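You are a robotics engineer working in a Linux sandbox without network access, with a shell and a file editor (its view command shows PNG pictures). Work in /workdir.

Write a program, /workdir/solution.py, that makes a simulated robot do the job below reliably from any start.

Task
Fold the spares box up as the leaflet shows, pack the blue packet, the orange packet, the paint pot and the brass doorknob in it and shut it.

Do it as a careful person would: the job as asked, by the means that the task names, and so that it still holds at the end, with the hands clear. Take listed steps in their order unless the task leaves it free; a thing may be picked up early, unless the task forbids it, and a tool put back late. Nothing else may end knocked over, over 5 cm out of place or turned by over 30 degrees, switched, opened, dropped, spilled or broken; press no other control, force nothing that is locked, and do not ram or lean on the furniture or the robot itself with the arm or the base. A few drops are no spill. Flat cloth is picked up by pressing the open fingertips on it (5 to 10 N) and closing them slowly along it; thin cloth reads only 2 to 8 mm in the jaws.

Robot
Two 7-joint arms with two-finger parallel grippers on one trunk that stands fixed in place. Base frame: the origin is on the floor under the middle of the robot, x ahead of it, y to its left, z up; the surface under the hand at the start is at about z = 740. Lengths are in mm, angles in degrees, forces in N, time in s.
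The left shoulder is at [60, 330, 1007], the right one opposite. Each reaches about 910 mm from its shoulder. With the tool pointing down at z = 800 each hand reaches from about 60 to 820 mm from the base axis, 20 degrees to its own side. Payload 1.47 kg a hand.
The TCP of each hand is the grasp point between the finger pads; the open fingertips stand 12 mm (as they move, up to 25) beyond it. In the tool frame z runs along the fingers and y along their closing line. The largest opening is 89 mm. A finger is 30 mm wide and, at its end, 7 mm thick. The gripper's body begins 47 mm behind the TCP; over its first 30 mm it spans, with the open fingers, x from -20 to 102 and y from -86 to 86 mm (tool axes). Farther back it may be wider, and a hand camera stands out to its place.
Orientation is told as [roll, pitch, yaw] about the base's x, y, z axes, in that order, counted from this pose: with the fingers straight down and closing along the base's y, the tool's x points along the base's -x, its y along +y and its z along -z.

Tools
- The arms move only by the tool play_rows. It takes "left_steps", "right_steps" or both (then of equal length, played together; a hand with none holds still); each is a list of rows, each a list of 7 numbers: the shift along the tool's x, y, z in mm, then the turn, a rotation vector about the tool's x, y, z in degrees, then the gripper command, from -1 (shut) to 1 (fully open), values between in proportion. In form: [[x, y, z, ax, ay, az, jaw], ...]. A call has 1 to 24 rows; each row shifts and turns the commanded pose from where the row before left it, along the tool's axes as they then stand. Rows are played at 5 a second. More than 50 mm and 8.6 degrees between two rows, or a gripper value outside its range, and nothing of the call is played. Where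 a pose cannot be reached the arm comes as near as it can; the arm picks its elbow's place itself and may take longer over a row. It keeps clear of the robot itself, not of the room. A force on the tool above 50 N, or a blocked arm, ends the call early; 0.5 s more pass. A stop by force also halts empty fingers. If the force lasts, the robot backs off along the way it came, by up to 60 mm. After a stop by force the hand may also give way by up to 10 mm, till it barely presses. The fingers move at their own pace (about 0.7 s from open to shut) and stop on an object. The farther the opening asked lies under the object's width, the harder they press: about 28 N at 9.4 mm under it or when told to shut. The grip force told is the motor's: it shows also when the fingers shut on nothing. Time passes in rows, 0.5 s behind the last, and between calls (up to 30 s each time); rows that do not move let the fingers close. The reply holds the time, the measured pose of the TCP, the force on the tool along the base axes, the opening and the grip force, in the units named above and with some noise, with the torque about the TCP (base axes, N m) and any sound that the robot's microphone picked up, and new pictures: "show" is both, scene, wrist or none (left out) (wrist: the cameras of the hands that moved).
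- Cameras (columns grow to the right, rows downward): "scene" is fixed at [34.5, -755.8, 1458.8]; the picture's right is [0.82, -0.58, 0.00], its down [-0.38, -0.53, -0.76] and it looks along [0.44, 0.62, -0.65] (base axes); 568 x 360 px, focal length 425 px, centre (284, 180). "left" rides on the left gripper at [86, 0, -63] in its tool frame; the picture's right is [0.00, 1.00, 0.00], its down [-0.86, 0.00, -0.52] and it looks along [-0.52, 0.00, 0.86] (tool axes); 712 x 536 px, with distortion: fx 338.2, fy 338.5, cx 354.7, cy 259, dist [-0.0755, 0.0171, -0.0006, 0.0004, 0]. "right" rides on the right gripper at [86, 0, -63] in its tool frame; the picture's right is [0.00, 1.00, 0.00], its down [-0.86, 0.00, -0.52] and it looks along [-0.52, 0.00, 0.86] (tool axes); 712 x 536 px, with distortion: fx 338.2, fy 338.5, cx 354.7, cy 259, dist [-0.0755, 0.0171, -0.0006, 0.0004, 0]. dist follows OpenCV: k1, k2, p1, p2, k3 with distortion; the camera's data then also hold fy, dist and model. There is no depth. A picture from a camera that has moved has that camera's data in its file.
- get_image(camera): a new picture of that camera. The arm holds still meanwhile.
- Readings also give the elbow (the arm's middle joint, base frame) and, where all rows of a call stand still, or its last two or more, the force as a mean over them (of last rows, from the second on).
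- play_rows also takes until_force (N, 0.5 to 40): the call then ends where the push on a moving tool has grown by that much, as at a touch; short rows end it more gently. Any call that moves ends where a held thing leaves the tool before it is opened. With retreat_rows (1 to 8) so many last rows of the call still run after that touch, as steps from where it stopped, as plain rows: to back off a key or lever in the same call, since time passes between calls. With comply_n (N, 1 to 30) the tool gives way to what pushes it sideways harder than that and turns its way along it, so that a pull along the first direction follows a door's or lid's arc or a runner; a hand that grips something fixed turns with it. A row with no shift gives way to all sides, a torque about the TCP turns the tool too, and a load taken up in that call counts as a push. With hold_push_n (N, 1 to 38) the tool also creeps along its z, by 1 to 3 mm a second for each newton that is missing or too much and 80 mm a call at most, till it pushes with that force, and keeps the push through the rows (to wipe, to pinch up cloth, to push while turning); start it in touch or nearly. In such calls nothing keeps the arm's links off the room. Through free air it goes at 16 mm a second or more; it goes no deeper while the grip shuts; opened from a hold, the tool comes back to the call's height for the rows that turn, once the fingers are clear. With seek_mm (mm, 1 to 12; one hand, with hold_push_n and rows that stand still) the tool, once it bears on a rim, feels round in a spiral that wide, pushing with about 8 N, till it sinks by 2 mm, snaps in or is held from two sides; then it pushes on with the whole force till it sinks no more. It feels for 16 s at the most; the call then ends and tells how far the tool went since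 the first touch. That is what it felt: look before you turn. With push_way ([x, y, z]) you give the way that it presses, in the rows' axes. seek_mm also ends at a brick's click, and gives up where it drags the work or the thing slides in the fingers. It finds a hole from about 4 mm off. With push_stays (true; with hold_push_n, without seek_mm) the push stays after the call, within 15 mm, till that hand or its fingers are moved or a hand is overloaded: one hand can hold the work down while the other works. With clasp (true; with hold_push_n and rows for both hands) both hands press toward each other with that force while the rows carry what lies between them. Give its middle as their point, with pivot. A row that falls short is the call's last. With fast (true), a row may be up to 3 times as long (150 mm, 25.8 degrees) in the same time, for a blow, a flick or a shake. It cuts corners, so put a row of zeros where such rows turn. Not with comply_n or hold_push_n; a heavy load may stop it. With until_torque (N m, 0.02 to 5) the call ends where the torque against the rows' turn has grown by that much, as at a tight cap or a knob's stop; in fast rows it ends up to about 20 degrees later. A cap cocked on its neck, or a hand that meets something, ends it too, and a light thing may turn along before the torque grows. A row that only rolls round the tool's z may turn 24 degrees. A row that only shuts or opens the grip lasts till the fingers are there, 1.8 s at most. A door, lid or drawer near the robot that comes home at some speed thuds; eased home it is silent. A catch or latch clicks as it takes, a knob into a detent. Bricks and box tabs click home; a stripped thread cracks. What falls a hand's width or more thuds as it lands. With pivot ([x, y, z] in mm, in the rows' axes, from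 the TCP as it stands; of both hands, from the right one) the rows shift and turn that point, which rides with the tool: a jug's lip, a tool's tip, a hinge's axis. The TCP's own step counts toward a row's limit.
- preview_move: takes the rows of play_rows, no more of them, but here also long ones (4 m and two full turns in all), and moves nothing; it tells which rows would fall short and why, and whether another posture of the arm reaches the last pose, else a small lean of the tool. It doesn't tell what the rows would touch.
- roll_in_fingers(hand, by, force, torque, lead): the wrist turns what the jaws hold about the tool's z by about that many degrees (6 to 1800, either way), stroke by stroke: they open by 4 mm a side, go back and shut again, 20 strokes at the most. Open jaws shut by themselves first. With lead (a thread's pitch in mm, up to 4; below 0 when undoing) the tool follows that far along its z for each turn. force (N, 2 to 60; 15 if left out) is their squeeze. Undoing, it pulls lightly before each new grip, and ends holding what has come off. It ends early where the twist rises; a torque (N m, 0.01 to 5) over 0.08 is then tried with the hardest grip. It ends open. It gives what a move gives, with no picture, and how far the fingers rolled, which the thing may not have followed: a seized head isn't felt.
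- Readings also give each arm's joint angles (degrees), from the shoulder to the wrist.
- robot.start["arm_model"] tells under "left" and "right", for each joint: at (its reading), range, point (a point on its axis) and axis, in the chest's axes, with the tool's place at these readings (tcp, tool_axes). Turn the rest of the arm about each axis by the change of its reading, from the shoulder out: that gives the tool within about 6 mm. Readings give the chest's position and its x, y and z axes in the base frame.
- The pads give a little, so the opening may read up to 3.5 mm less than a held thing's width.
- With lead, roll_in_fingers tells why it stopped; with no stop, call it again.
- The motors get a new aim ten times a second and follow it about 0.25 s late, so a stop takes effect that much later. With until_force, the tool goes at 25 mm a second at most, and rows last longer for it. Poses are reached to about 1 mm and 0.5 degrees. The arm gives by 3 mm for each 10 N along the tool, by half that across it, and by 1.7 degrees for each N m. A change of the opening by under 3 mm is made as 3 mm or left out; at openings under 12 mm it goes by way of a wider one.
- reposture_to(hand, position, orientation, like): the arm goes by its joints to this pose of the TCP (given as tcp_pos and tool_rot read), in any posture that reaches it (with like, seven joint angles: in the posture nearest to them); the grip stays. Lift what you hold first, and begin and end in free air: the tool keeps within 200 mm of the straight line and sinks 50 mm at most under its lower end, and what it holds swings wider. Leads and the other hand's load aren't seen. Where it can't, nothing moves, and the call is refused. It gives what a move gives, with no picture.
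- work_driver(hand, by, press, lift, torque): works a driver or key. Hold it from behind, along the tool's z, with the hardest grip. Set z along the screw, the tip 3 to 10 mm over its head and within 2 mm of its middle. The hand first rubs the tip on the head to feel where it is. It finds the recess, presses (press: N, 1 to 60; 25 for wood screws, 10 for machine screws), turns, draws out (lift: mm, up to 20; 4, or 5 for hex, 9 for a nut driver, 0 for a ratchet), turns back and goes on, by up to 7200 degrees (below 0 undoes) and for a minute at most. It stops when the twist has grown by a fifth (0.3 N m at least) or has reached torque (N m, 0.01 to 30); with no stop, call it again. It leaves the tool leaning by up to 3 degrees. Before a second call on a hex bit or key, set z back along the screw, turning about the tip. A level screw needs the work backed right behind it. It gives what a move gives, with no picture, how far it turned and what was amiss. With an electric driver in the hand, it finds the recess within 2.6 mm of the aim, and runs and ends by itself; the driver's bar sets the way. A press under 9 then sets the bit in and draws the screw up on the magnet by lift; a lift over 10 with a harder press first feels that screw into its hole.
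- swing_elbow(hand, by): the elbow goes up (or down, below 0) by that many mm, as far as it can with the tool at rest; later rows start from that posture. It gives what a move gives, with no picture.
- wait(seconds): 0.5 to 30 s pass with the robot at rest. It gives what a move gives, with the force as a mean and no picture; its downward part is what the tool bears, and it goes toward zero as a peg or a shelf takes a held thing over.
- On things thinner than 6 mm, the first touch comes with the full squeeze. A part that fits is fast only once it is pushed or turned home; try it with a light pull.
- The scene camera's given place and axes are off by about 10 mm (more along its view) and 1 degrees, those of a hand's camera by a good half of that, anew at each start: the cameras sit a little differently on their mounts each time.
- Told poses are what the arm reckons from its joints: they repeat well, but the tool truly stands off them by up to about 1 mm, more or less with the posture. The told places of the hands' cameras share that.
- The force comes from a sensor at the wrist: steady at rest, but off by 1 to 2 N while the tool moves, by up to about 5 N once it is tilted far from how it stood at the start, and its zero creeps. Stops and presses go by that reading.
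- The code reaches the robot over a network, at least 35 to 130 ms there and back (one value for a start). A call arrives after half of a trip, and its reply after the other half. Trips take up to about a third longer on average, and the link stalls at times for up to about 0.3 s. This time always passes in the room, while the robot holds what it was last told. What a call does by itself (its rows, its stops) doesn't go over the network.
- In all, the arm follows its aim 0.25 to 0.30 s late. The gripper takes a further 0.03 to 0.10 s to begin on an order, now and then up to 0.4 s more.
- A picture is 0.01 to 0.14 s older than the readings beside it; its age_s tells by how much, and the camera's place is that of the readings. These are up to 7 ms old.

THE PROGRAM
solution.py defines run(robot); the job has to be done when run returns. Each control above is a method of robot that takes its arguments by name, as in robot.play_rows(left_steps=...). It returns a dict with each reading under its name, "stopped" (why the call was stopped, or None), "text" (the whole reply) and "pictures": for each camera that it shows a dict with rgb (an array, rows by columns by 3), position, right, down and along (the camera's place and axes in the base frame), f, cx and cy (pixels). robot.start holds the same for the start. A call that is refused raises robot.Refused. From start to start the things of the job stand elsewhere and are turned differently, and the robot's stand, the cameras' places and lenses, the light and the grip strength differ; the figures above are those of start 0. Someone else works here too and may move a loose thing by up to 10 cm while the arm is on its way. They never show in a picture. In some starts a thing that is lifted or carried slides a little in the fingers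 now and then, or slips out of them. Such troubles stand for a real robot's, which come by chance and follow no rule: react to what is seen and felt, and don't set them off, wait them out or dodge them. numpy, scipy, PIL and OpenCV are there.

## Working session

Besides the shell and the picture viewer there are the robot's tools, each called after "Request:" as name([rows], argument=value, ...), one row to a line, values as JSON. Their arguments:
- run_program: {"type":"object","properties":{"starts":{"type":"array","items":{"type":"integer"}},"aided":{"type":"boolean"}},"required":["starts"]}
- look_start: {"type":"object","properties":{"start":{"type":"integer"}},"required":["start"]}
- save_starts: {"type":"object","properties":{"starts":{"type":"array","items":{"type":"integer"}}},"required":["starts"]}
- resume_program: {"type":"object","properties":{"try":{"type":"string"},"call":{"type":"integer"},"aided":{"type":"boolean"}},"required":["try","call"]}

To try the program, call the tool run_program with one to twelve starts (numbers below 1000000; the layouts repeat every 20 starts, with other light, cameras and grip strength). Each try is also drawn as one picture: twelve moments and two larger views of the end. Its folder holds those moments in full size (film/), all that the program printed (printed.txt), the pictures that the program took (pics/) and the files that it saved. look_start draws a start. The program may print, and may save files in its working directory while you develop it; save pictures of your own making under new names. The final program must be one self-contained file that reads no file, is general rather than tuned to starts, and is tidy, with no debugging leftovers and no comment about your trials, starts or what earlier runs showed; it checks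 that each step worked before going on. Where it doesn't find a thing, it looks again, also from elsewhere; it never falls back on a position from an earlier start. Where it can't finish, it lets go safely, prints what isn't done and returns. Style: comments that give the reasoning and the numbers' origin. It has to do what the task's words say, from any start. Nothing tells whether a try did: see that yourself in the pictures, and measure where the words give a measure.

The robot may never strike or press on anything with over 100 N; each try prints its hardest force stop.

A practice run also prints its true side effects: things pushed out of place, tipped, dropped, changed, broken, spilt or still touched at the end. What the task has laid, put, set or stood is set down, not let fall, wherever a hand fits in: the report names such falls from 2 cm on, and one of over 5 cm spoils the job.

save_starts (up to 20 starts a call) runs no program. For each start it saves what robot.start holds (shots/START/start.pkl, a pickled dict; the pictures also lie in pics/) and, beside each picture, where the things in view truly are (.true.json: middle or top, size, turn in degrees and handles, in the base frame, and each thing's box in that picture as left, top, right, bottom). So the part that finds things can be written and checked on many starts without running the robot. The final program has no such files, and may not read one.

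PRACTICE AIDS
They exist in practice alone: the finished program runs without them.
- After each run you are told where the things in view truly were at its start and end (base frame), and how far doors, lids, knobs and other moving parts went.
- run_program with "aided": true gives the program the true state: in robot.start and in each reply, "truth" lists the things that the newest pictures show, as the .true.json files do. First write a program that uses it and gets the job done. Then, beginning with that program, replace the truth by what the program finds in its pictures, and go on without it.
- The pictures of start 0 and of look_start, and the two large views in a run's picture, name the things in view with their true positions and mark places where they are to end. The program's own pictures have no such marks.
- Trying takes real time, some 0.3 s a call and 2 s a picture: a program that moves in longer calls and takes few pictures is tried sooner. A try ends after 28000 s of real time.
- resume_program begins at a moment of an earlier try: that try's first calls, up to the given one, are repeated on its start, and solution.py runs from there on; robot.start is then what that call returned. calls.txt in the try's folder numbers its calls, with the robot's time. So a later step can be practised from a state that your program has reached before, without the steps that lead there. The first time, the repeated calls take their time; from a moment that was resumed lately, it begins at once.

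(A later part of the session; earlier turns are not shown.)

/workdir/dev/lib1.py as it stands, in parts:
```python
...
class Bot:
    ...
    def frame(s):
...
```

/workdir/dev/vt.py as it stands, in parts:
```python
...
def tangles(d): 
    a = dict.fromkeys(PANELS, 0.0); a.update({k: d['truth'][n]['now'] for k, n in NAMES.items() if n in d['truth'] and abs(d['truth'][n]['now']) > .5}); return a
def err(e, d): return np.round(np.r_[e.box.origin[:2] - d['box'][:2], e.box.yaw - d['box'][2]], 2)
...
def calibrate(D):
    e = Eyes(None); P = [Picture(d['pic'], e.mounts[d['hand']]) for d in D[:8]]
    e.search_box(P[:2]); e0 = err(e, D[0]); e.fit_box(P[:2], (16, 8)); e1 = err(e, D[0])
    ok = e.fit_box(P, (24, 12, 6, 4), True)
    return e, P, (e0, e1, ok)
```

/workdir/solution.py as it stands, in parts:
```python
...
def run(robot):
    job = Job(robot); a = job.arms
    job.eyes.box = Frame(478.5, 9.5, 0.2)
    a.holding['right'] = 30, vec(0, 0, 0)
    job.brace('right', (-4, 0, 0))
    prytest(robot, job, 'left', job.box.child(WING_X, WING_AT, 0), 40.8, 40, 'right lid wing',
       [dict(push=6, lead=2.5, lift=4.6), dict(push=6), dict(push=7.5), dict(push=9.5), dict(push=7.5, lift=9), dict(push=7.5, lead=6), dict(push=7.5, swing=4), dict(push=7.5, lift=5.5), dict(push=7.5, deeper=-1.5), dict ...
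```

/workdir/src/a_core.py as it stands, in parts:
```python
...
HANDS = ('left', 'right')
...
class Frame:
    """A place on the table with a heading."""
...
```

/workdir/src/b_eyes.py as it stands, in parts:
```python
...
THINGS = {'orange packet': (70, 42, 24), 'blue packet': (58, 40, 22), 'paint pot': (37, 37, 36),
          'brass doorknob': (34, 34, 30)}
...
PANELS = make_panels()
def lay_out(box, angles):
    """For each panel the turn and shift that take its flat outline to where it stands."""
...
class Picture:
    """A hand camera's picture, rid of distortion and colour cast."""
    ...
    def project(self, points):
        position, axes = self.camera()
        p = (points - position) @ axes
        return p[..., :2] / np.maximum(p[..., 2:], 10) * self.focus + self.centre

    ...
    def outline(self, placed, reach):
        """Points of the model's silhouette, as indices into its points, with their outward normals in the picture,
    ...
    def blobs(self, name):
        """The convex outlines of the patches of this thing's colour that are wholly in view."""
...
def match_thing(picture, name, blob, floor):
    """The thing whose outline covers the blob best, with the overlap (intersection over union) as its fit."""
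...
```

```bash
cd /workdir && cat src/b_eyes.py
```

```text
# The blank as it lies flat, measured in pictures of it.  Its creases lie half way up the card.
CARD, HALF = 3.0, 1.5
BASE_X, BASE_Y, EAR_Y, WING_X, FLAP_Y = 86.5, 91.6, 88.2, 82.2, 313.0
WALL, WING, FLAP, FRONT = 48.1, 40.8, 40.5, 100.4
RIM = WALL + HALF
# The flat blank's centre of friction lies so far toward the lid.
MIDDLE = 75.0
# Length, width and height.
THINGS = {'orange packet': (70, 42, 24), 'blue packet': (58, 40, 22), 'paint pot': (37, 37, 36),
          'brass doorknob': (34, 34, 30)}


class Panel:
    """A convex piece of card that hangs on its parent by a crease, `crease` from the origin toward `outward`."""

    def __init__(self, parent, outward, crease, outline):
        self.parent, self.axis = parent, np.cross((*outward, 0), Z)
        self.pivot = vec(*np.multiply(outward, crease), HALF)
        points, tangents = [], []
        for a, b in zip(vec(*outline), np.roll(outline, -1, 0)):
            length = np.linalg.norm(b - a)
            for part in np.linspace(0, 1, int(length / 5) + 1, endpoint=False):
                points.append(a + part * (b - a))
                tangents.append((b - a) / length * (part > 0))
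        # The outline on the under side, then on the upper side.  Corners have no tangent.
        self.points = np.vstack([np.c_[points, np.full(len(points), z)] for z in (0, CARD)])
        self.tangents = np.tile(np.c_[tangents, np.zeros(len(points))], (2, 1))


def make_panels():
    def whole(*half):
        return [*half, *[(-x, y) for x, y in half[::-1]]]

    panels = {
        'base': Panel(None, (0, 0), 0, whole((86.5, -91.6), (86.5, 91.6))),
        'front': Panel('base', (0, -1), BASE_Y, whole((88, -139.7), (88, -91.6))),
        'top': Panel('front', (0, -1), BASE_Y + WALL, whole((84.5, -146.5), (84.5, -139.7))),
        'inner': Panel('top', (0, -1), 146.5, whole((81.5, -192), (84, -146.5))),
        'back': Panel('base', (0, 1), BASE_Y, whole((87, 91.6), (87, 139.7))),
        'lid': Panel('back', (0, 1), BASE_Y + WALL, whole((83, 139.7), (83, 313))),
        'flap': Panel('lid', (0, 1), FLAP_Y, whole((78, 313), (66, 353.5)))}
    wing = [(82.2, 146), (94, 149.5), (101, 154.5), (109, 165), (117, 178), (123, 191), (123, 291), (82.2, 306.5)]
    for side in (1, -1):
        def flip(*outline):
            return [(side * x, y) for x, y in outline]
        panels['tab', side] = Panel('inner', (0, -1), 192, flip((32, -192), (32, -195.5), (64, -195.5), (64, -192)))
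        panels['wing', side] = Panel('lid', (side, 0), WING_X, flip(*wing))
        panels['side', side] = Panel('base', (side, 0), BASE_X,
                                     flip((86.5, -88.2), (134.7, -88.2), (134.7, 88.2), (86.5, 88.2)))
        for end, tip in ((-1, 147.5), (1, 144)):
            ear = flip((89.5, 88.2), (133, 88.2), (133, tip - 20), (124, tip), (89.5, tip))
            panels['ear', side, end] = Panel(('side', side), (0, end), EAR_Y, [(x, end * y) for x, y in ear])
    return panels


PANELS = make_panels()


def lay_out(box, angles):
    """For each panel the turn and shift that take its flat outline to where it stands."""
    placed = {None: (box.axes, box.origin)}
    for name, panel in PANELS.items():
        axes, origin = placed[panel.parent]
        if angles[name]:
            bend = turn(panel.axis, angles[name])
            axes, origin = axes @ bend, origin + axes @ (panel.pivot - bend @ panel.pivot)
        placed[name] = axes, origin
    del placed[None]
    return placed


class Picture:
    """A hand camera's picture, rid of distortion and colour cast."""

    # From this row down the hand's own fingers are in view.
    FINGERS = 305

    def __init__(self, data, mount):
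        self.told, self.mount = (vec(*data['position']), np.c_[data['right'], data['down'], data['along']]), mount
        self.focus, self.centre = vec(data['f'], data['fy']), vec(data['cx'], data['cy'])
        lens = vec((data['f'], 0, data['cx']), (0, data['fy'], data['cy']), (0, 0, 1))
        rgb = cv2.undistort(np.ascontiguousarray(data['rgb']), lens, vec(*data['dist'])).astype(np.float32)
        # Ratios of colours don't change with the shade.  The offset keeps the grain of dark parts small.
        rgb = cv2.GaussianBlur(rgb, (0, 0), 0.7) + 8
        red, green, blue = np.log(rgb).transpose(2, 0, 1)
        grey = (abs(red - blue) < 0.2) & (abs(2 * green - red - blue) < 0.15) & (rgb[..., 1] > 115)
        self.white = np.median(rgb[grey], axis=0) if grey.mean() > 0.02 else np.full(3, 200, np.float32)
        self.rgb = rgb * (self.white.mean() / self.white)
        # Card looks paler the brighter it is.  Scaled by that, its tan is about 0 on the table, 1 on flat card and
        # 1.6 on standing card, which gets its light from other card.
        pale = np.interp(self.rgb[..., 1], (60, 130, 200, 250), (0.55, 0.44, 0.30, 0.22))
        self.tan = np.float32(np.log(self.rgb[..., 0] / self.rgb[..., 2]) / pale)
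        self.size = rgb.shape[:2]

    def camera(self):
        position, axes = self.told
        return position + axes @ self.mount[:3], axes @ turn(self.mount[3:], 1)

    def project(self, points):
        position, axes = self.camera()
        p = (points - position) @ axes
        return p[..., :2] / np.maximum(p[..., 2:], 10) * self.focus + self.centre

    def cast(self, pixel, height):
        """Where the ray through a pixel is so high over the table."""
        position, axes = self.camera()
        ray = axes @ vec(*(pixel - self.centre) / self.focus, 1)
        return position + ray * (TABLE + height - position[2]) / min(ray[2], -1e-3)

    def sees(self, pixels, margin=3):
        u, v = np.moveaxis(pixels, -1, 0)
        return (u > margin) & (u < self.size[1] - margin) & (v > margin) & (v < self.FINGERS - margin)

    @staticmethod
    def sample(image, pixels):
        return cv2.remap(image, pixels.astype(np.float32), None, cv2.INTER_LINEAR, borderMode=cv2.BORDER_REPLICATE)

    def paint(self, image, points, value, scale=1.0):
        pixels = self.project(points)
        pixels = pixels[(abs(pixels - self.centre) < 900).all(1)]
        if len(pixels) > 2:
            hull = cv2.convexHull(np.round(((pixels + 0.5) * scale - 0.5) * 16).astype(np.int32))
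            cv2.fillConvexPoly(image, hull, value, shift=4)

    def draw(self, placed, scale=1.0):
        """The tan that the box should show, farther panels first."""
        image = np.zeros([round(n * scale) for n in self.size], np.float32)
        slabs = [(PANELS[name].points @ axes.T + origin, axes) for name, (axes, origin) in placed.items()]
        for points, axes in sorted(slabs, key=lambda slab: slab[0][:, 2].mean()):
            self.paint(image, points, 1.6 - 0.6 * axes[2, 2] ** 2, scale)
        return image

    def outline(self, placed, reach):
        """Points of the model's silhouette, as indices into its points, with their outward normals in the picture,
        the nearest step from card to not card along them, and how many were looked for."""
        points = np.vstack([PANELS[name].points @ axes.T + origin for name, (axes, origin) in placed.items()])
        tangents = np.vstack([PANELS[name].tangents @ axes.T for name, (axes, _) in placed.items()])
        other = np.vstack([np.roll(PANELS[name].points, len(PANELS[name].points) // 2, 0) @ axes.T + origin
                           for name, (axes, origin) in placed.items()])
        at = self.project(points)
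        along = self.project(points + tangents) - at
        index = np.flatnonzero(self.sees(at, 6) & (np.linalg.norm(along, axis=1) > 0.2))
        if not len(index):
            return index, at[:0], at[:0], 0
        at, along, other = at[index], along[index], self.project(other[index])
        normal = along[:, ::-1] * (1, -1) / np.linalg.norm(along, axis=1, keepdims=True)
        drawn = self.sample(self.draw(placed), at[:, None] + normal[:, None] * vec(-6, -4, -2, 2, 4, 6)[:, None]) > 0.5
        sign = (drawn[:, 2] & ~drawn[:, 3:].any(1)) * 1 - (drawn[:, 3] & ~drawn[:, :3].any(1))
        normal *= sign[:, None]
        keep = (sign != 0) & (((other - at) * normal).sum(1) <= 0)
        if not keep.any():
            return index[keep], at[keep], at[keep], 0
        index, at, normal = index[keep], at[keep], normal[keep]

        offsets = np.arange(-reach - 3, reach + 3.1, 0.5)
        across = self.sample(self.tan, at[:, None] + normal[:, None] * offsets[:, None])
        means = np.lib.stride_tricks.sliding_window_view(across, 6, axis=1).mean(2)
        inside, outside, offsets = means[:, :-7], means[:, 7:], offsets[6:-6]
        step = (inside - outside) * (inside > 0.6) * (outside < 0.6)
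        best = (np.minimum(step, 0.7) + 0.3 * step - 0.2 * abs(offsets) / reach).argmax(1)
        near = abs(offsets - offsets[best, None]) <= 1.5
        weight = near * np.maximum(step - 0.8 * (step * near).max(1, keepdims=True), 0)
        found = step[np.arange(len(best)), best] > 0.45
        shift = (weight * offsets).sum(1)[found] / weight.sum(1)[found]
        return index[found], normal[found], at[found] + normal[found] * shift[:, None], len(index)

    def mismatch(self, placed):
        """How unlike the model the picture is.  Only local contrast counts, so soft shadows don't."""
        seen = cv2.resize(np.clip(self.tan, 0, 1.8), None, fx=0.5, fy=0.5, interpolation=cv2.INTER_AREA)
        error = (seen - self.draw(placed, 0.5))[:self.FINGERS // 2]
        return float(np.sum((cv2.GaussianBlur(error, (0, 0), 1) - cv2.blur(error, (17, 17))) ** 2))

    def colour(self, name):
        """Where the picture has this thing's colour; the bounds lie half way to card, table and blue cloth."""
        red, green, blue = cv2.GaussianBlur(self.rgb, (0, 0), 0.8).transpose(2, 0, 1)
        warm, yellow = np.log(red / green), np.log(green / blue)
        if name == 'orange packet':
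            return (red - green - 0.35 * (green - blue) > 40) | (warm > 0.7)
        if name == 'blue packet':
            return (warm < -0.18) & (yellow < -0.15)
        if name == 'paint pot':
            return (warm < -0.025) & (yellow > 0) & (yellow - warm > 0.085) & (green > 60)
        return yellow - 0.9 * warm > 0.36

    def blobs(self, name):
        """The convex outlines of the patches of this thing's colour that are wholly in view."""
        mask = cv2.morphologyEx(self.colour(name).astype(np.uint8), cv2.MORPH_OPEN, np.ones((3, 3)))
        mask = cv2.morphologyEx(mask, cv2.MORPH_CLOSE, np.ones((5, 5)))
        contours = cv2.findContours(mask, cv2.RETR_EXTERNAL, cv2.CHAIN_APPROX_SIMPLE)[0]
        hulls = [cv2.convexHull(c).astype(np.float32) for c in contours if cv2.contourArea(c) > 80]
        return [hull for hull in hulls if self.sees(hull, 2).all()]


class Thing:
    """One of the four things, lying one way up on the table or (floor 3) in the box."""

    def __init__(self, frame, size, floor, fit=1.0):
        self.frame, self.size, self.floor, self.fit = frame, size, floor, fit

    def corners(self):
        length, width, _ = self.size
        ring = [(x * length / 2, y * width / 2) for x in (-1, 1) for y in (-1, 1)] if length > width + 5 else \
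            [width / 2 * unit(a) for a in range(0, 360, 45)]
        return self.frame.world(np.c_[ring, np.zeros(len(ring))])


def shapes(name):
    """The ways in which a thing can lie: its size, the points that span its coloured part, and the yaws to try."""
    def rings(*levels):
        return vec(*[(*radius * unit(a), z) for radius, z in levels for a in range(0, 360, 20)])

    length, width, height = size = THINGS[name]
    if name == 'brass doorknob':
        return [(size, rings((10, 0), (17, 20), (13, 27), (5, 30)), [0])]
    if name == 'paint pot':
        lid = rings((18.5, 30), (18.5, 36))
        return [(size, lid, [0]), ((36, 37, 37), (lid - 18 * Z) @ turn(Y, 90).T + 18.5 * Z, range(0, 360, 10))]
    cube = vec(*[(x, y, z) for x in (-0.5, 0.5) for y in (-0.5, 0.5) for z in (0, 1)])
    return [(s, cube * s, range(0, 180, 3)) for s in (size, (length, height, width), (width, height, length))]


def middle_of(hull):
    m = cv2.moments(hull)
    return vec(m['m10'], m['m01']) / max(m['m00'], 1e-6)


def match_thing(picture, name, blob, floor):
    """The thing whose outline covers the blob best, with the overlap (intersection over union) as its fit."""
    best, middle = None, middle_of(blob)
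    for k, (size, points, yaws) in enumerate(shapes(name)):
        height = floor + points[:, 2].mean()
        aim = picture.cast(middle, height)
        for yaw in yaws:
            frame = Frame(*aim[:2], yaw)
            for again in (True, True, False):
                hull = cv2.convexHull(picture.project(frame.world(points) + floor * Z).astype(np.float32))
                if again:
                    frame = Frame(*(frame.origin + aim - picture.cast(middle_of(hull), height))[:2], yaw)
            both = cv2.intersectConvexConvex(hull, blob)[0]
            # Unless it fits clearly better tipped over, a thing is taken to lie the usual way up.
            fit = both / (cv2.contourArea(hull) + cv2.contourArea(blob) - both) - 0.04 * (k > 0)
            if best is None or fit > best.fit:
                best = Thing(frame, size, floor, fit)
    return best


class Eyes:
    """Keeps a model of the box and the things in step with the hand cameras' pictures."""

    def __init__(self, robot):
        self.robot = robot
        # Each camera's shift and turn on its mount, in its own axes.
        self.mounts = {hand: np.zeros(6) for hand in HANDS}
        self.box, self.angles, self.things = None, dict.fromkeys(PANELS, 0.0), {}
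        self.table_edge = None

    def snap(self, hand):
        return Picture(self.robot.get_image(camera=hand)['pictures'][hand], self.mounts[hand])

    def placed(self):
        return lay_out(self.box, self.angles)

    @staticmethod
    def plan_view(picture, xs, ys):
        """The pixels that show a grid on the table, and which of them are in view."""
        grid = np.stack([*np.meshgrid(xs, ys, indexing='ij'), np.full((len(xs), len(ys)), TABLE + HALF)], -1)
        pixels = picture.project(grid)
        return pixels, picture.sees(pixels)

    def search_box(self, pictures):
        """Slide the model's plan over a plan of the table made from the pictures, at all likely headings."""
        cell = 4
        xs, ys = np.arange(-100, 1000, cell), np.arange(-800, 900, cell)
        votes = np.zeros((len(xs), len(ys)), np.float32)
        for picture in pictures:
            pixels, seen = self.plan_view(picture, xs, ys)
            votes += seen * np.clip((picture.sample(picture.tan, pixels) - 0.55) / 0.25, -1, 1)
        votes, best = np.clip(votes, -1, 1), -np.inf
        for yaw in range(-60, 61, 2):
            plan = np.zeros((200, 200), np.uint8)
            for name, (axes, origin) in lay_out(Frame(0, 0, yaw), self.angles).items():
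                points = (PANELS[name].points @ axes.T + origin)[:, 1::-1] / cell + 100
                cv2.fillConvexPoly(plan, cv2.convexHull(np.round(points).astype(np.int32)), 1)
            margin = cv2.dilate(plan, np.ones((11, 11)))
            _, score, _, (j, i) = cv2.minMaxLoc(cv2.matchTemplate(votes, np.float32(2.0 * plan - margin), cv2.TM_CCORR))
            if score > best:
                best, self.box = score, Frame(xs[i + 100], ys[j + 100], yaw)

    def fit_box(self, pictures, reaches, calibrate=False):
        """Lay the model's silhouette on the card's edges.  True if half of it then lies within 2 pixels."""
        bent = [name for name in PANELS if self.angles[name]]
        mounts = list(self.mounts.values()) if calibrate else []
        first = np.r_[self.box.origin[:2], self.box.yaw, [self.angles[name] for name in bent], np.zeros(6 * len(mounts))]
        # What a view doesn't show is kept near what was known, within these spreads.
        spread = np.r_[vec(3, 3, 1) * (10 if calibrate else 1), [2] * len(bent), [5, 5, 5, 0.6, 0.6, 0.6] * len(mounts)]

        def adopt(q):
            self.box = Frame(*q[:3])
            self.angles.update(zip(bent, q[3:]))
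            for mount, values in zip(mounts, q[3 + len(bent):].reshape(-1, 6)):
                mount[:] = values

        def misfit(q):
            adopt(q)
            points = np.vstack([PANELS[name].points @ axes.T + origin for name, (axes, origin) in self.placed().items()])
            return np.concatenate([((picture.project(points[index]) - at) * normal).sum(1)
                                   for picture, (index, normal, at, _) in zip(pictures, found)] + [(q - first) / spread])

        q = np.r_[first[:3 + len(bent)], np.ravel(mounts)]
        for reach in reaches:
            found = [picture.outline(self.placed(), reach) for picture in pictures]
            q = least_squares(misfit, q, loss='cauchy', f_scale=reach / 4, x_scale=spread, max_nfev=12).x
        close = np.sum(abs(misfit(q)[:-len(q)]) < 2)
        self.quality = close, sum(f[3] for f in found), np.median(abs(misfit(q)[:-len(q)])) if close else 0
        return close > max(15, 0.5 * sum(f[3] for f in found))

    def scan(self, picture, candidates):
        """Take over the set of angles that makes the model look most like the picture."""
        self.angles.update(min(candidates, key=lambda c: picture.mismatch(lay_out(self.box, {**self.angles, **c}))))

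    def measure(self, picture, panel):
        """Find how far a panel is bent.  A side's ears splay as it goes over; the front has three creases."""
        def scan(name, low, high, step=3):
            self.scan(picture, [{name: a} for a in np.arange(low, high + 1, step)])

        if panel[0] == 'side':
            ears = [('ear', panel[1], end) for end in (1, -1)]
            self.scan(picture, [{panel: a, **dict.fromkeys(ears, ear * (a > 60))}
                                for a in range(0, 121, 3) for ear in (0, -15, -30)])
            for ear in ears:
                scan(ear, -60, 12)
        elif panel[0] == 'ear':
            scan(panel, -60, 130)
        elif panel == 'front':
            self.scan(picture, [dict(front=a, top=b, inner=c) for a in (0, 15, 30, 42, 52, 62, 75)
                                for b in (0, 20, 40, 55, 70) for c in (0, 7, 30, 50, 70) if c <= b <= 2 * a]
                      + [dict(front=89.5, top=89.5, inner=90)])
        elif panel == 'lid':
            self.scan(picture, [dict(back=a, lid=b) for a in range(0, 91, 6) for b in range(0, 93, 6) if b < 2 * a + 20]
                      + [dict(back=88, lid=93, flap=87)])
        else:
            scan(panel, 0, 120)
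```

```bash
cd /workdir && cat src/b_stub.py src/d_run_dbg.py src/exp.sh dev/ds.py dev/vt.py dev/t2.py
```

```text
CARD, HALF, MIDDLE = 3.0, 1.5, 75
BASE_X, BASE_Y, WALL, RIM, EAR_Y, WING_X, FLAP_Y, FLAP, WING_AT = 86.5, 91.6, 48.1, 49.6, 88.2, 82.2, 313.0, 40.5, 232
THINGS = {'orange packet': (70, 42, 24), 'blue packet': (58, 40, 22), 'paint pot': (37, 37, 36), 'brass doorknob': (34, 34, 30)}
PLACES = {'orange packet': (35, 35), 'blue packet': (-35, 35), 'paint pot': (35, -35), 'brass doorknob': (-35, -35)}
import pickle
EDGES = {(424,-71):280,(384,-38):220,(411,221):195,(484,-136):365,(361,74):240,(340,207):195,(412,110):180,(349,213):210,(374,136):185,(382,44):225,(329,220):195,(411,55):230,(400,136):240,(386,21):225,(389,170):190,(398,208):185,(448,-17):280,(375,12):230,(349,135):195,(401,130):205}
class Eyes:
    def __init__(s, robot, arms):
        s.robot, s.arms, s.things, s.log, s.all = robot, arms, {}, [], {}
        s.take(robot.start)
    def take(s, r):
        th = {t['name'].replace('spares box ', ''): t for t in r.get('truth', [])}; s.all.update(th)
        for n in THINGS:
            if n in th: s.things[n] = Frame(*th[n]['centre'][:2], th[n]['yaw'])
        est = []
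        for n, loc in (('right front ear', (111.25, -88.2)), ('left front ear', (-111.25, -88.2)), ('right back ear', (111.25, 88.2)), ('left back ear', (-111.25, 88.2)), ('front wall', (0, -91.6)), ('back wall', (0, 91.6)), ('left side', (-86.5, 0)), ('right side', (86.5, 0)), ('lid', (0, 139.7)), ('lid flap', (0, 313)), ('right lid wing', (82.2, 226.6)), ('left lid wing', (-82.2, 226.6))):
            if n in th and abs(th[n]['pivot'][2] - 741.5) < 1.1: est.append((loc, th[n]['pivot'][:2]))
        if 'spares box' in th: est.append(((0, 0), th['spares box']['centre'][:2]))
        if len(est) > 2:
            A = np.array([e[0] for e in est], float); B = np.array([e[1] for e in est], float)
            a = A - A.mean(0); b = B - B.mean(0)
            yaw = np.degrees(np.arctan2((a[:, 0] * b[:, 1] - a[:, 1] * b[:, 0]).sum(), (a * b).sum()))
            s.box = Frame(*(B.mean(0) - turn(Z, yaw)[:2, :2] @ A.mean(0)), yaw)
        return th
    def snap(s, hand, tag):
        r = s.robot.get_image(camera=hand); th = s.take(r)
        pic = dict(r['pictures'][hand]); pic['rgb'] = cv2.imencode('.png', pic['rgb'])[1]
        pickle.dump(dict(hand=hand, tag=tag, pic=pic, truth=dict(s.all), now=th, box=(*s.box.origin[:2], s.box.yaw), poses={h: (*s.arms.pose(h), s.arms.width(h)) for h in HANDS}), open(f'v{len(s.log):02d}.pkl', 'wb')); s.log.append(tag)
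        return th
    def survey(s):
        for h in HANDS: s.snap(h, 'home')
        s.table_edge = EDGES[min(EDGES, key=lambda k: np.linalg.norm(s.box.origin[:2] - k))]
        for yaw, z in ((270, 260), (180, 150), (90, 200)):
            s.arms.travel(left=s.box.aim((0, 230, z), down(yaw), 89), right=s.box.aim((0, -110, z), down(yaw), 89))
            for h in HANDS: s.snap(h, 'cal')
        s.arms.travel(right=WORLD.aim((s.table_edge + 230, -430, 280), down(180), 89)); s.snap('right', 'things')
    def is_bare(s, p): return True
    def spot(s, name): s.snap('right', name)
    def watch(s, hand, panel=None):
        th = s.snap(hand, panel)
        if panel:
            lr = {1: 'right', -1: 'left'}
            n = {'side': lambda: [lr[panel[1]] + ' side'], 'ear': lambda: [lr[panel[1]] + (' back ear' if panel[2] > 0 else ' front ear')], 'front': lambda: ['front wall', 'wall top', 'inner wall', 'left side', 'right side'], 'wing': lambda: [lr[panel[1]] + ' lid wing'], 'flap': lambda: ['lid flap'], 'lid': lambda: ['back wall', 'lid', 'lid flap']}[panel[0]]()
            print(panel[0], *[th.get(k, {}).get('now') for k in n], '(%.0f %.0f %.1f)' % (*s.box.origin[:2], s.box.yaw), end='; ')
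def run(robot):
    import traceback
    job = Job(robot)
    try: job.work()
    except (Trouble, GiveUp) as e:
        print('\nFAILED', str(e)[:250], [f'{f.name}:{f.lineno}' for f in traceback.extract_tb(e.__traceback__)][1:], job.arms.pose('left')[0], job.arms.pose('right')[0])
#!/bin/bash
cat src/a_core.py ${B:-src/b_stub.py} src/c_job.py > solution.py; cat >> solution.py; python3 -m py_compile solution.py
import pickle, glob, cv2, numpy as np, sys
def load(f):
    d = pickle.load(open(f, 'rb')); d['pic']['rgb'] = cv2.imdecode(d['pic']['rgb'], cv2.IMREAD_COLOR); d['file'] = f
    return d
def run(name): return [load(f) for f in sorted(glob.glob(f'/workdir/runs/{name}/v*.pkl'))]
def sheet(ims, labels, cols=3, scale=0.6, out='/workdir/a.png'):
    o = []
    for im, l in zip(ims, labels):
        im = cv2.resize(np.ascontiguousarray(im[:, :, ::-1]), None, fx=scale, fy=scale, interpolation=cv2.INTER_AREA)
        cv2.putText(im, str(l), (4, 14), 0, .45, (0, 0, 255), 1); o.append(im)
    while len(o) % cols: o.append(o[0] * 0)
    cv2.imwrite(out, np.vstack([np.hstack(o[i:i + cols]) for i in range(0, len(o), cols)]))
if __name__ == '__main__':
    ds = run(sys.argv[1]); a, b = int(sys.argv[2]), int(sys.argv[3])
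    sheet([d['pic']['rgb'] for d in ds[a:b]], [f"{a+i} {d['hand']} {d['tag']}" for i, d in enumerate(ds[a:b])], int(sys.argv[4]), float(sys.argv[5]))
import sys, time; sys.path.insert(0,'/workdir/dev'); import ds
exec(open('/workdir/src/a_core.py').read()); exec(open('/workdir/src/b_eyes.py').read())
LR = {1: 'right', -1: 'left'}
NAMES = {'front': 'front wall', 'top': 'wall top', 'inner': 'inner wall', 'back': 'back wall', 'lid': 'lid', 'flap': 'lid flap'}
for s in (1, -1):
    NAMES['side', s] = LR[s] + ' side'; NAMES['wing', s] = LR[s] + ' lid wing'
    NAMES['ear', s, 1] = LR[s] + ' back ear'; NAMES['ear', s, -1] = LR[s] + ' front ear'
def tangles(d): 
    a = dict.fromkeys(PANELS, 0.0); a.update({k: d['truth'][n]['now'] for k, n in NAMES.items() if n in d['truth'] and abs(d['truth'][n]['now']) > .5}); return a
def err(e, d): return np.round(np.r_[e.box.origin[:2] - d['box'][:2], e.box.yaw - d['box'][2]], 2)
def overlay(p, e, reach=4):
    im = np.clip(p.rgb - 8, 0, 255).astype('u1').copy(); pl = e.placed()
    m = (p.draw(pl) * 200).astype('u1'); im[cv2.Canny(m, 20, 40) > 0] = (0, 255, 255)
    for q in p.outline(pl, reach)[2]: cv2.circle(im, tuple(np.round(q).astype(int)), 1, (255, 0, 0), -1)
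    return im
def calibrate(D):
    e = Eyes(None); P = [Picture(d['pic'], e.mounts[d['hand']]) for d in D[:8]]
    e.search_box(P[:2]); e0 = err(e, D[0]); e.fit_box(P[:2], (16, 8)); e1 = err(e, D[0])
    ok = e.fit_box(P, (24, 12, 6, 4), True)
    return e, P, (e0, e1, ok)
exec(open('/workdir/dev/vt.py').read())
import glob
np.set_printoptions(suppress=True, linewidth=200)
bad=[]
for r in sys.argv[1:]:
    D = ds.run(r); e, P, info = calibrate(D); print(r, err(e, D[0]), e.mounts['left'].round(1), e.mounts['right'].round(1)); out=[]
    for i,d in enumerate(D):
        if i<9 or d['tag'] in THINGS: continue
        p=Picture(d['pic'],e.mounts[d['hand']]); tag=d['tag']; ta=tangles(d)
        if np.linalg.norm(err(e,d))>12: e.box=Frame(*(vec(*d['box'])+(4,-4,1.5)))
        if tag and len(tag)==1: tag=tag[0]
        t=time.time()
        if tag:
            e.measure(p,tag)
        ok=e.fit_box([p],(14,7,4))
        if tag:
            e.measure(p,tag); ok=e.fit_box([p],(4,))
        c=p.cast(vec(356,150),0); tb=Frame(*d['box']); le=(e.box.world(tb.local(c))-c)[:2]
        names={'front':['front','top','inner'],'lid':['back','lid']}.get(tag,[tag]) if tag else []
        out.append(f"{i}{d['hand'][0]}{'' if ok else '!!'} {le[0]:.1f},{le[1]:.1f},{err(e,d)[2]:.1f} q{e.quality[0]}/{e.quality[1]}"+''.join(f" {n if isinstance(n,str) else n[0]} {e.angles[n]:.0f}/{ta[n]:.0f}" for n in names))
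        if not ok or abs(le).max()>2 or any(abs(e.angles[n]-ta[n])>6 for n in names): bad.append((overlay(p,e)[:340],f'{r} {i}'))
    print(' | '.join(out))
if bad: ds.sheet([b[0] for b in bad[:12]],[b[1] for b in bad[:12]],3,.8)
```

View /workdir/start0/pics/000_scene.png

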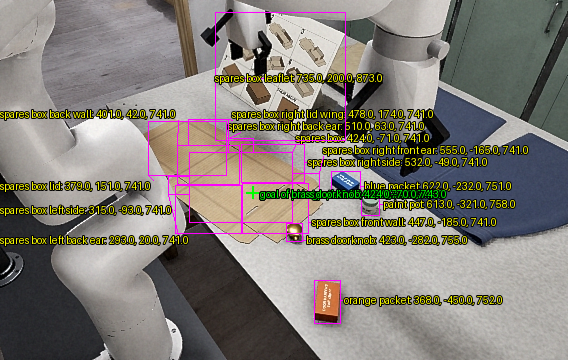

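```bash
cd /workdir && ls runs/042_start2 | head -80 | tr '\n' ' ' && python3 dev/ds.py 042_start2 0 16 4 0.5
```

```text
calls.txt film film.png pics printed.txt solution.py v00.pkl v01.pkl v02.pkl v03.pkl v04.pkl v05.pkl v06.pkl v07.pkl v08.pkl v09.pkl v10.pkl v11.pkl v12.pkl v13.pkl v14.pkl v15.pkl v16.pkl v17.pkl v18.pkl v19.pkl v20.pkl v21.pkl v22.pkl v23.pkl v24.pkl v25.pkl v26.pkl v27.pkl v28.pkl v29.pkl v30.pkl v31.pkl v32.pkl v33.pkl v34.pkl v35.pkl v36.pkl v37.pkl v38.pkl v39.pkl v40.pkl v41.pkl v42.pkl v43.pkl v44.pkl v45.pkl v46.pkl v47.pkl v48.pkl v49.pkl 
```

View /workdir/a.png

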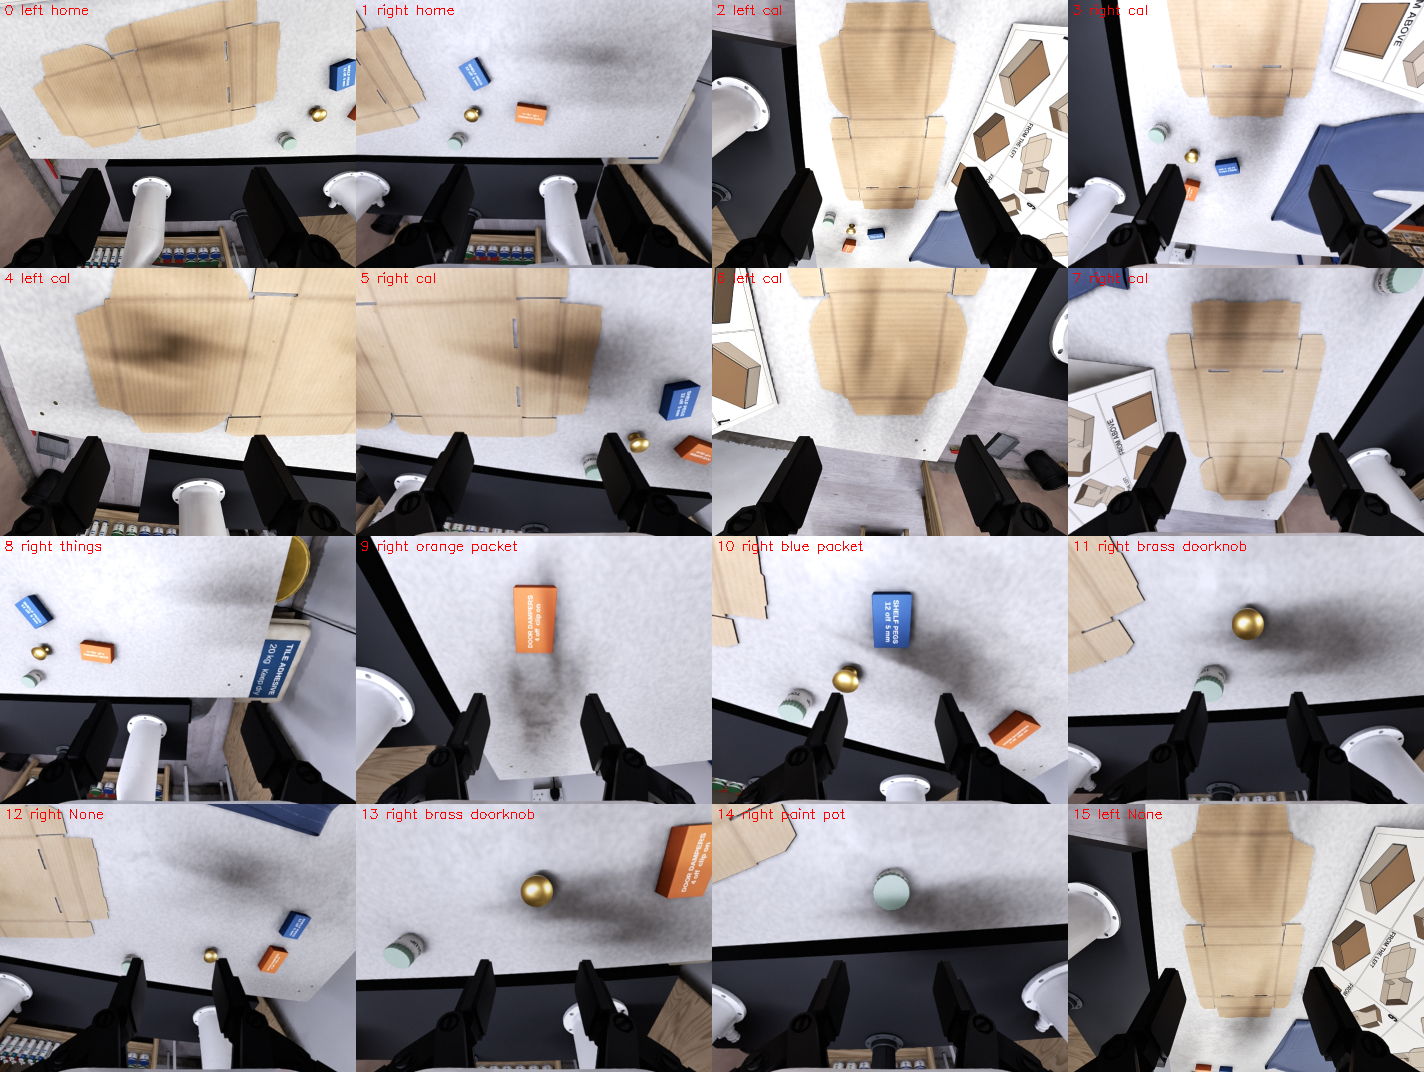

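```bash
cd /workdir && python3 dev/ds.py 042_start2 22 50 5 0.42 && cat runs/042_start2/printed.txt | head -20
```

```text
RETRY brass doorknob stopped in row 10 (right hand): the held thing left the tool; the commanded pose
slide 56 311 11.8; slide 32 4 0.0; slide 1 2 -0.2; side 86.1 (355 -88 0.4); side 90.0 (356 -88 0.0); ear 89.6 (356 -88 0.0); ear 89.8 (356 -88 0.0); ear 90.1 (356 -89 -0.3); ear 90.4 (357 -89 -0.5); front 51.7 55.3 7.9 90.1 86.7 (358 -88 -0.3); front 89.4 89.4 89.8 90.0 89.2 (358 -89 -0.6); wing 95.3 (359 -88 -0.1); wing 95.5 (358 -88 -0.9); flap 59.7 (358 -89 -0.9); lid 90.5 70.4 59.6 (358 -89 -1.0); lid None 92.7 86.9 (358 -90 -0.9); 
```

View /workdir/a.png

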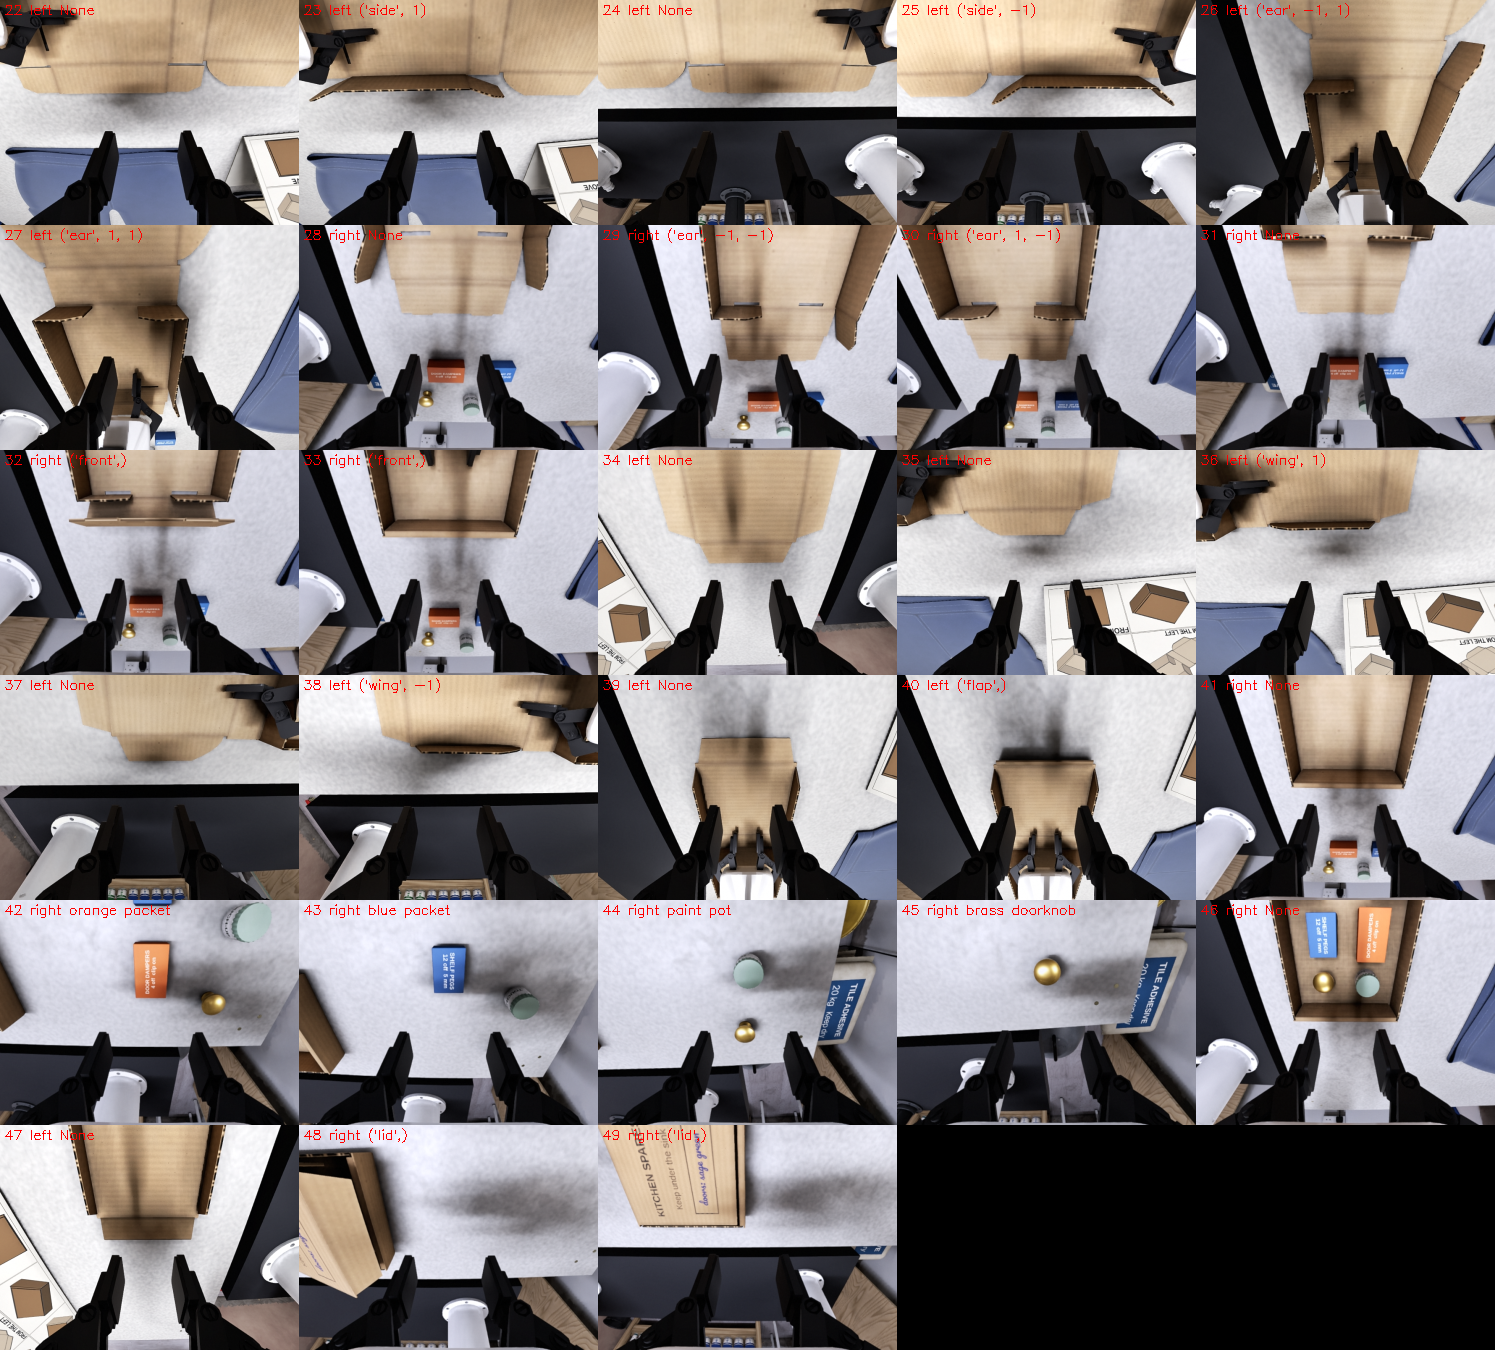

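```bash
cd /workdir && sed -i 's/\[5, 5, 5, 0.6, 0.6, 0.6\]/[5, 5, 12, 0.6, 0.6, 0.6]/' src/b_eyes.py && cat > dev/t3.py <<'EOF'
exec(open('/workdir/dev/vt.py').read())
np.set_printoptions(suppress=True, linewidth=200)
import pickle
for r in sys.argv[1:]:
    D = ds.run(r); t=time.time(); e, P, info = calibrate(D); print(r, err(e, D[0]), e.mounts['left'].round(1), e.mounts['right'].round(1), e.quality, round(time.time()-t,1))
    pickle.dump(e.mounts, open(f'/workdir/runs/{r}/mounts.pk','wb'))
    for i,d in enumerate(D):
        if not (d['tag'] in THINGS or d['tag'] in ('things','home') or i==46): continue
        p=Picture(d['pic'],e.mounts[d['hand']]); out=[]
        for n in THINGS:
            for b in p.blobs(n):
                t=time.time(); th=match_thing(p,n,b,3*(i==46))
                tr=d['truth'].get(n)
                if tr is None: out.append(f'{n[:3]} ? {th.fit:.2f}'); continue
                dd=th.frame.origin[:2]-tr['centre'][:2]
                if th.fit<.5 and np.linalg.norm(dd)>30: continue
                out.append(f"{n[:3]}{'*' if n==d['tag'] else ''} {dd[0]:.1f},{dd[1]:.1f}"+(f",{(th.frame.yaw-tr['yaw']+90)%180-90:.0f}" if 'packet' in n else '')+f" f{th.fit:.2f}"+('' if th.size==THINGS[n] else ' TIP'))
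        print('  ',i,d['hand'][0],' | '.join(out))
EOF
python3 dev/t3.py 042_start2 042_start3 042_start10 039_start6
```

```text
042_start2 [-0.5   0.79 -0.02] [-0.2  0.6  2.  -0.2  0.6  0.4] [-3.9  3.1 -6.1 -0.   0.3 -0.1] (np.int64(930), 993, np.float64(0.37526173969945664)) 0.6
   0 l pai 0.5,2.0 f0.94 | bra -12.9,-8.1 f0.20 | bra 6.1,7.2 f0.29
   1 r ora -2.4,-0.9,0 f0.90 | blu -1.7,0.5,0 f0.91 | pai 1.7,-2.6 f0.94 | bra -11.8,0.9 f0.24
   8 r ora -1.0,-0.9,3 f0.88 | blu -1.0,-0.0,-3 f0.91 | bra -0.5,-1.7 f0.70
   9 r ora* -1.3,-3.4,0 f0.99
   10 r blu* -3.2,-0.5,0 f0.97
   11 r bra* -4.2,-0.0 f0.96
   13 r bra* -4.0,0.6 f0.94
   14 r pai* -2.0,0.2 f0.97
   42 r ora* -3.2,0.5,0 f0.98 | bra -3.4,-1.3 f0.93
   43 r blu* -2.0,0.8,0 f0.97 | pai -3.5,-1.7 f0.90
   44 r pai* -1.2,0.3 f0.98
   45 r bra* -3.4,0.8 f0.95
   46 r ora -0.6,-1.5,1 f0.98 | blu -1.3,-2.2,1 f0.96 | pai -0.8,-2.3 f0.96 | bra -2.4,-4.0 f0.94
042_start3 [-0.67  0.2  -0.27] [-7.7 -2.8  8.  -0.3 -0.5  0.2] [-0.8  2.8  4.6 -0.6 -0.4  0.4] (np.int64(738), 900, np.float64(0.42887817869711564)) 0.6
   0 l 
   1 r ora -3.4,-0.3,-1 f0.94 | blu -3.6,-1.5,-3 f0.93 | bra -2.2,-1.5 f0.87
   8 r blu -4.6,0.9,0 f0.93 | pai -1.7,1.5 f0.97 | bra -3.3,2.3 f0.79
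   9 r blu -2.9,-0.5,0 f0.94 | bra* -2.4,0.5 f0.95
   10 r ora* -1.1,0.7,-1 f0.99 | blu -0.9,-1.2,0 f0.97
   38 r ora* -1.0,0.5,0 f0.98
   39 r blu* -1.4,0.9,0 f0.97
   40 r pai* -0.0,0.7 f0.98 | bra 0.0,3.9 f0.93
   41 r bra* -1.9,1.6 f0.96
042_start10 [-0.49 -0.17 -0.3 ] [  4.6  -1.4 -18.6   0.5  -0.2   0.6] [-7.1 -2.3  4.  -1.1  1.   0.5] (np.int64(832), 905, np.float64(0.45928362049011684)) 0.6
   0 l blu -2.4,-3.6,-6 f0.88 | pai -3.5,-3.3 f0.90 TIP
   1 r ora -2.1,0.4,2 f0.94 | blu -1.3,1.3,3 f0.89 | pai -0.3,1.3 f0.96 | bra -13.8,1.2 f0.31
   8 r ora -0.1,1.3,-1 f0.93 | pai 2.4,-1.2 f0.95 | bra -9.9,6.5 f0.32
   9 r ora* 1.8,1.2,-1 f0.97
   10 r bra* -3.1,2.5 f0.96
   11 r pai* 0.8,3.6 f0.97
   12 r blu* -0.5,3.5,0 f0.97
039_start6 [ 0.89 -0.37  0.32] [ 1.4  3.9 -1.7  0.2 -0.  -0.2] [  1.7  -4.2 -13.    0.1   0.4  -0.2] (np.int64(1022), 1049, np.float64(0.3720073136936831)) 0.5
   0 l bra 10.8,14.7 f0.13
   1 r ora 2.1,-0.8,1 f0.89 | blu 1.4,-1.0,0 f0.93 | bra -9.6,1.1 f0.30
   8 r ora 0.4,0.4,-2 f0.91 | blu 1.4,0.3,3 f0.93 | bra -7.9,6.7 f0.36
   9 r ora -8.6,10.4,-8 f0.63 | blu* 1.1,0.2,0 f0.97
   10 r ora* 1.2,0.2,1 f0.98
   11 r pai 1.8,-0.5 f0.95 | bra* -0.1,1.6 f0.92
   12 r pai* 1.7,0.6 f0.98
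```

```bash
cd /workdir && cat > dev/t4.py <<'EOF'
exec(open('/workdir/dev/vt.py').read())
np.set_printoptions(suppress=True, linewidth=200)
def truemount(D, hand, m0):
    m=m0.copy(); use=[d for d in D if d['hand']==hand and d['tag'] not in THINGS and d['tag']!=('lid',)]
    P=[Picture(d['pic'],m) for d in use]; PL=[lay_out(Frame(*d['box']),tangles(d)) for d in use]
    pts=[np.vstack([PANELS[n].points@a.T+o for n,(a,o) in pl.items()]) for pl in PL]
    for reach in (12,6,4):
        F=[p.outline(pl,reach) for p,pl in zip(P,PL)]
        def mis(q):
            m[:]=q
            return np.concatenate([((p.project(pt[f[0]])-f[2])*f[1]).sum(1) for p,pt,f in zip(P,pts,F)])
        q=least_squares(mis,m.copy(),loss='cauchy',f_scale=1).x; r=mis(q)
    return m, r
for r in sys.argv[1:]:
    D = ds.run(r); e, P, info = calibrate(D); print(r, err(e, D[0]))
    for h in HANDS:
        m,res=truemount(D,h,e.mounts[h]); print('  ',h,e.mounts[h].round(1),'->',m.round(1),'median res',np.median(res).round(2),np.median(abs(res)).round(2))
    out=[]
    for i,d in enumerate(D):
        if d['tag'] not in THINGS: continue
        p=Picture(d['pic'],m); n=d['tag']
        th=max((match_thing(p,n,b,0) for b in p.blobs(n)),key=lambda t:t.fit)
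        out.append(f"{n[:3]} {(th.frame.origin[:2]-d['truth'][n]['centre'][:2]).round(1)}")
    print('    ',*out)
EOF
python3 dev/t4.py 042_start2 042_start3 042_start10 039_start6 042_start13
```

```text
042_start2 [-0.5   0.79 -0.02]
   left [-0.2  0.6  2.  -0.2  0.6  0.4] -> [ 0.1  1.7  2.5 -0.   0.6  0.2] median res 0.18 0.81
   right [-3.9  3.1 -6.1 -0.   0.3 -0.1] -> [-1.7 -0.5 -7.1 -0.4  0.  -0.3] median res 0.17 0.6
     ora [ 0.3 -1.1] blu [-0.4 -0.5] bra [-1.6 -1.4] bra [-1.5 -0.8] pai [ 0.6 -1.3] ora [-0.6 -0.7] blu [ 0.5 -0.4] pai [ 1.5 -1.2] bra [-0.8 -0.6]
042_start3 [-0.67  0.2  -0.27]
   left [-7.7 -2.8  8.  -0.3 -0.5  0.2] -> [-8.1 -3.2  9.  -0.4 -0.4  0.2] median res 0.17 0.92
   right [-0.8  2.8  4.6 -0.6 -0.4  0.4] -> [ 0.8  4.1  6.  -0.3 -0.4  0.2] median res 0.18 0.6
     bra [-3.1 -1.1] ora [-0.7 -0.8] ora [-1.8 -0.9] blu [-1.8 -0.7] pai [-1.  -0.6] bra [-2.9  0.3]
042_start10 [-0.49 -0.17 -0.3 ]
   left [  4.6  -1.4 -18.6   0.5  -0.2   0.6] -> [  5.3   0.8 -18.3   0.9  -0.3   0.2] median res 0.05 0.5
   right [-7.1 -2.3  4.  -1.1  1.   0.5] -> [-6.8 -4.2  3.1 -1.5  1.2  0.4] median res 0.11 0.65
     ora [1.5 0.3] bra [-2.3  3.1] pai [1.7 2.9] blu [0.4 3. ]
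039_start6 [ 0.89 -0.37  0.32]
   left [ 1.4  3.9 -1.7  0.2 -0.  -0.2] -> [ 1.1  4.2 -1.2  0.2 -0.1  0.1] median res 0.37 0.76
   right [  1.7  -4.2 -13.    0.1   0.4  -0.2] -> [  0.4  -3.4 -11.9   0.2   0.4  -0.2] median res 0.4 0.69
     blu [0.1 1. ] ora [1.6 1.5] bra [-0.8  2.7] pai [1.  1.8]
042_start13 [-0.84 -0.23 -0.52]
   left [ 7.3 -2.7 -9.3  0.3 -0.6 -0.1] -> [ 4.7 -3.  -9.3  0.4 -0.2 -0.3] median res 0.29 1.05
   right [ 0.7  2.4 -9.9 -0.2  0.1 -0.3] -> [ 0.4  4.2 -9.5  0.2  0.3 -0.4] median res 0.2 0.65
     ora [-2.7  0.4] blu [-1.4  1. ] bra [-2.3 -0.5]
```

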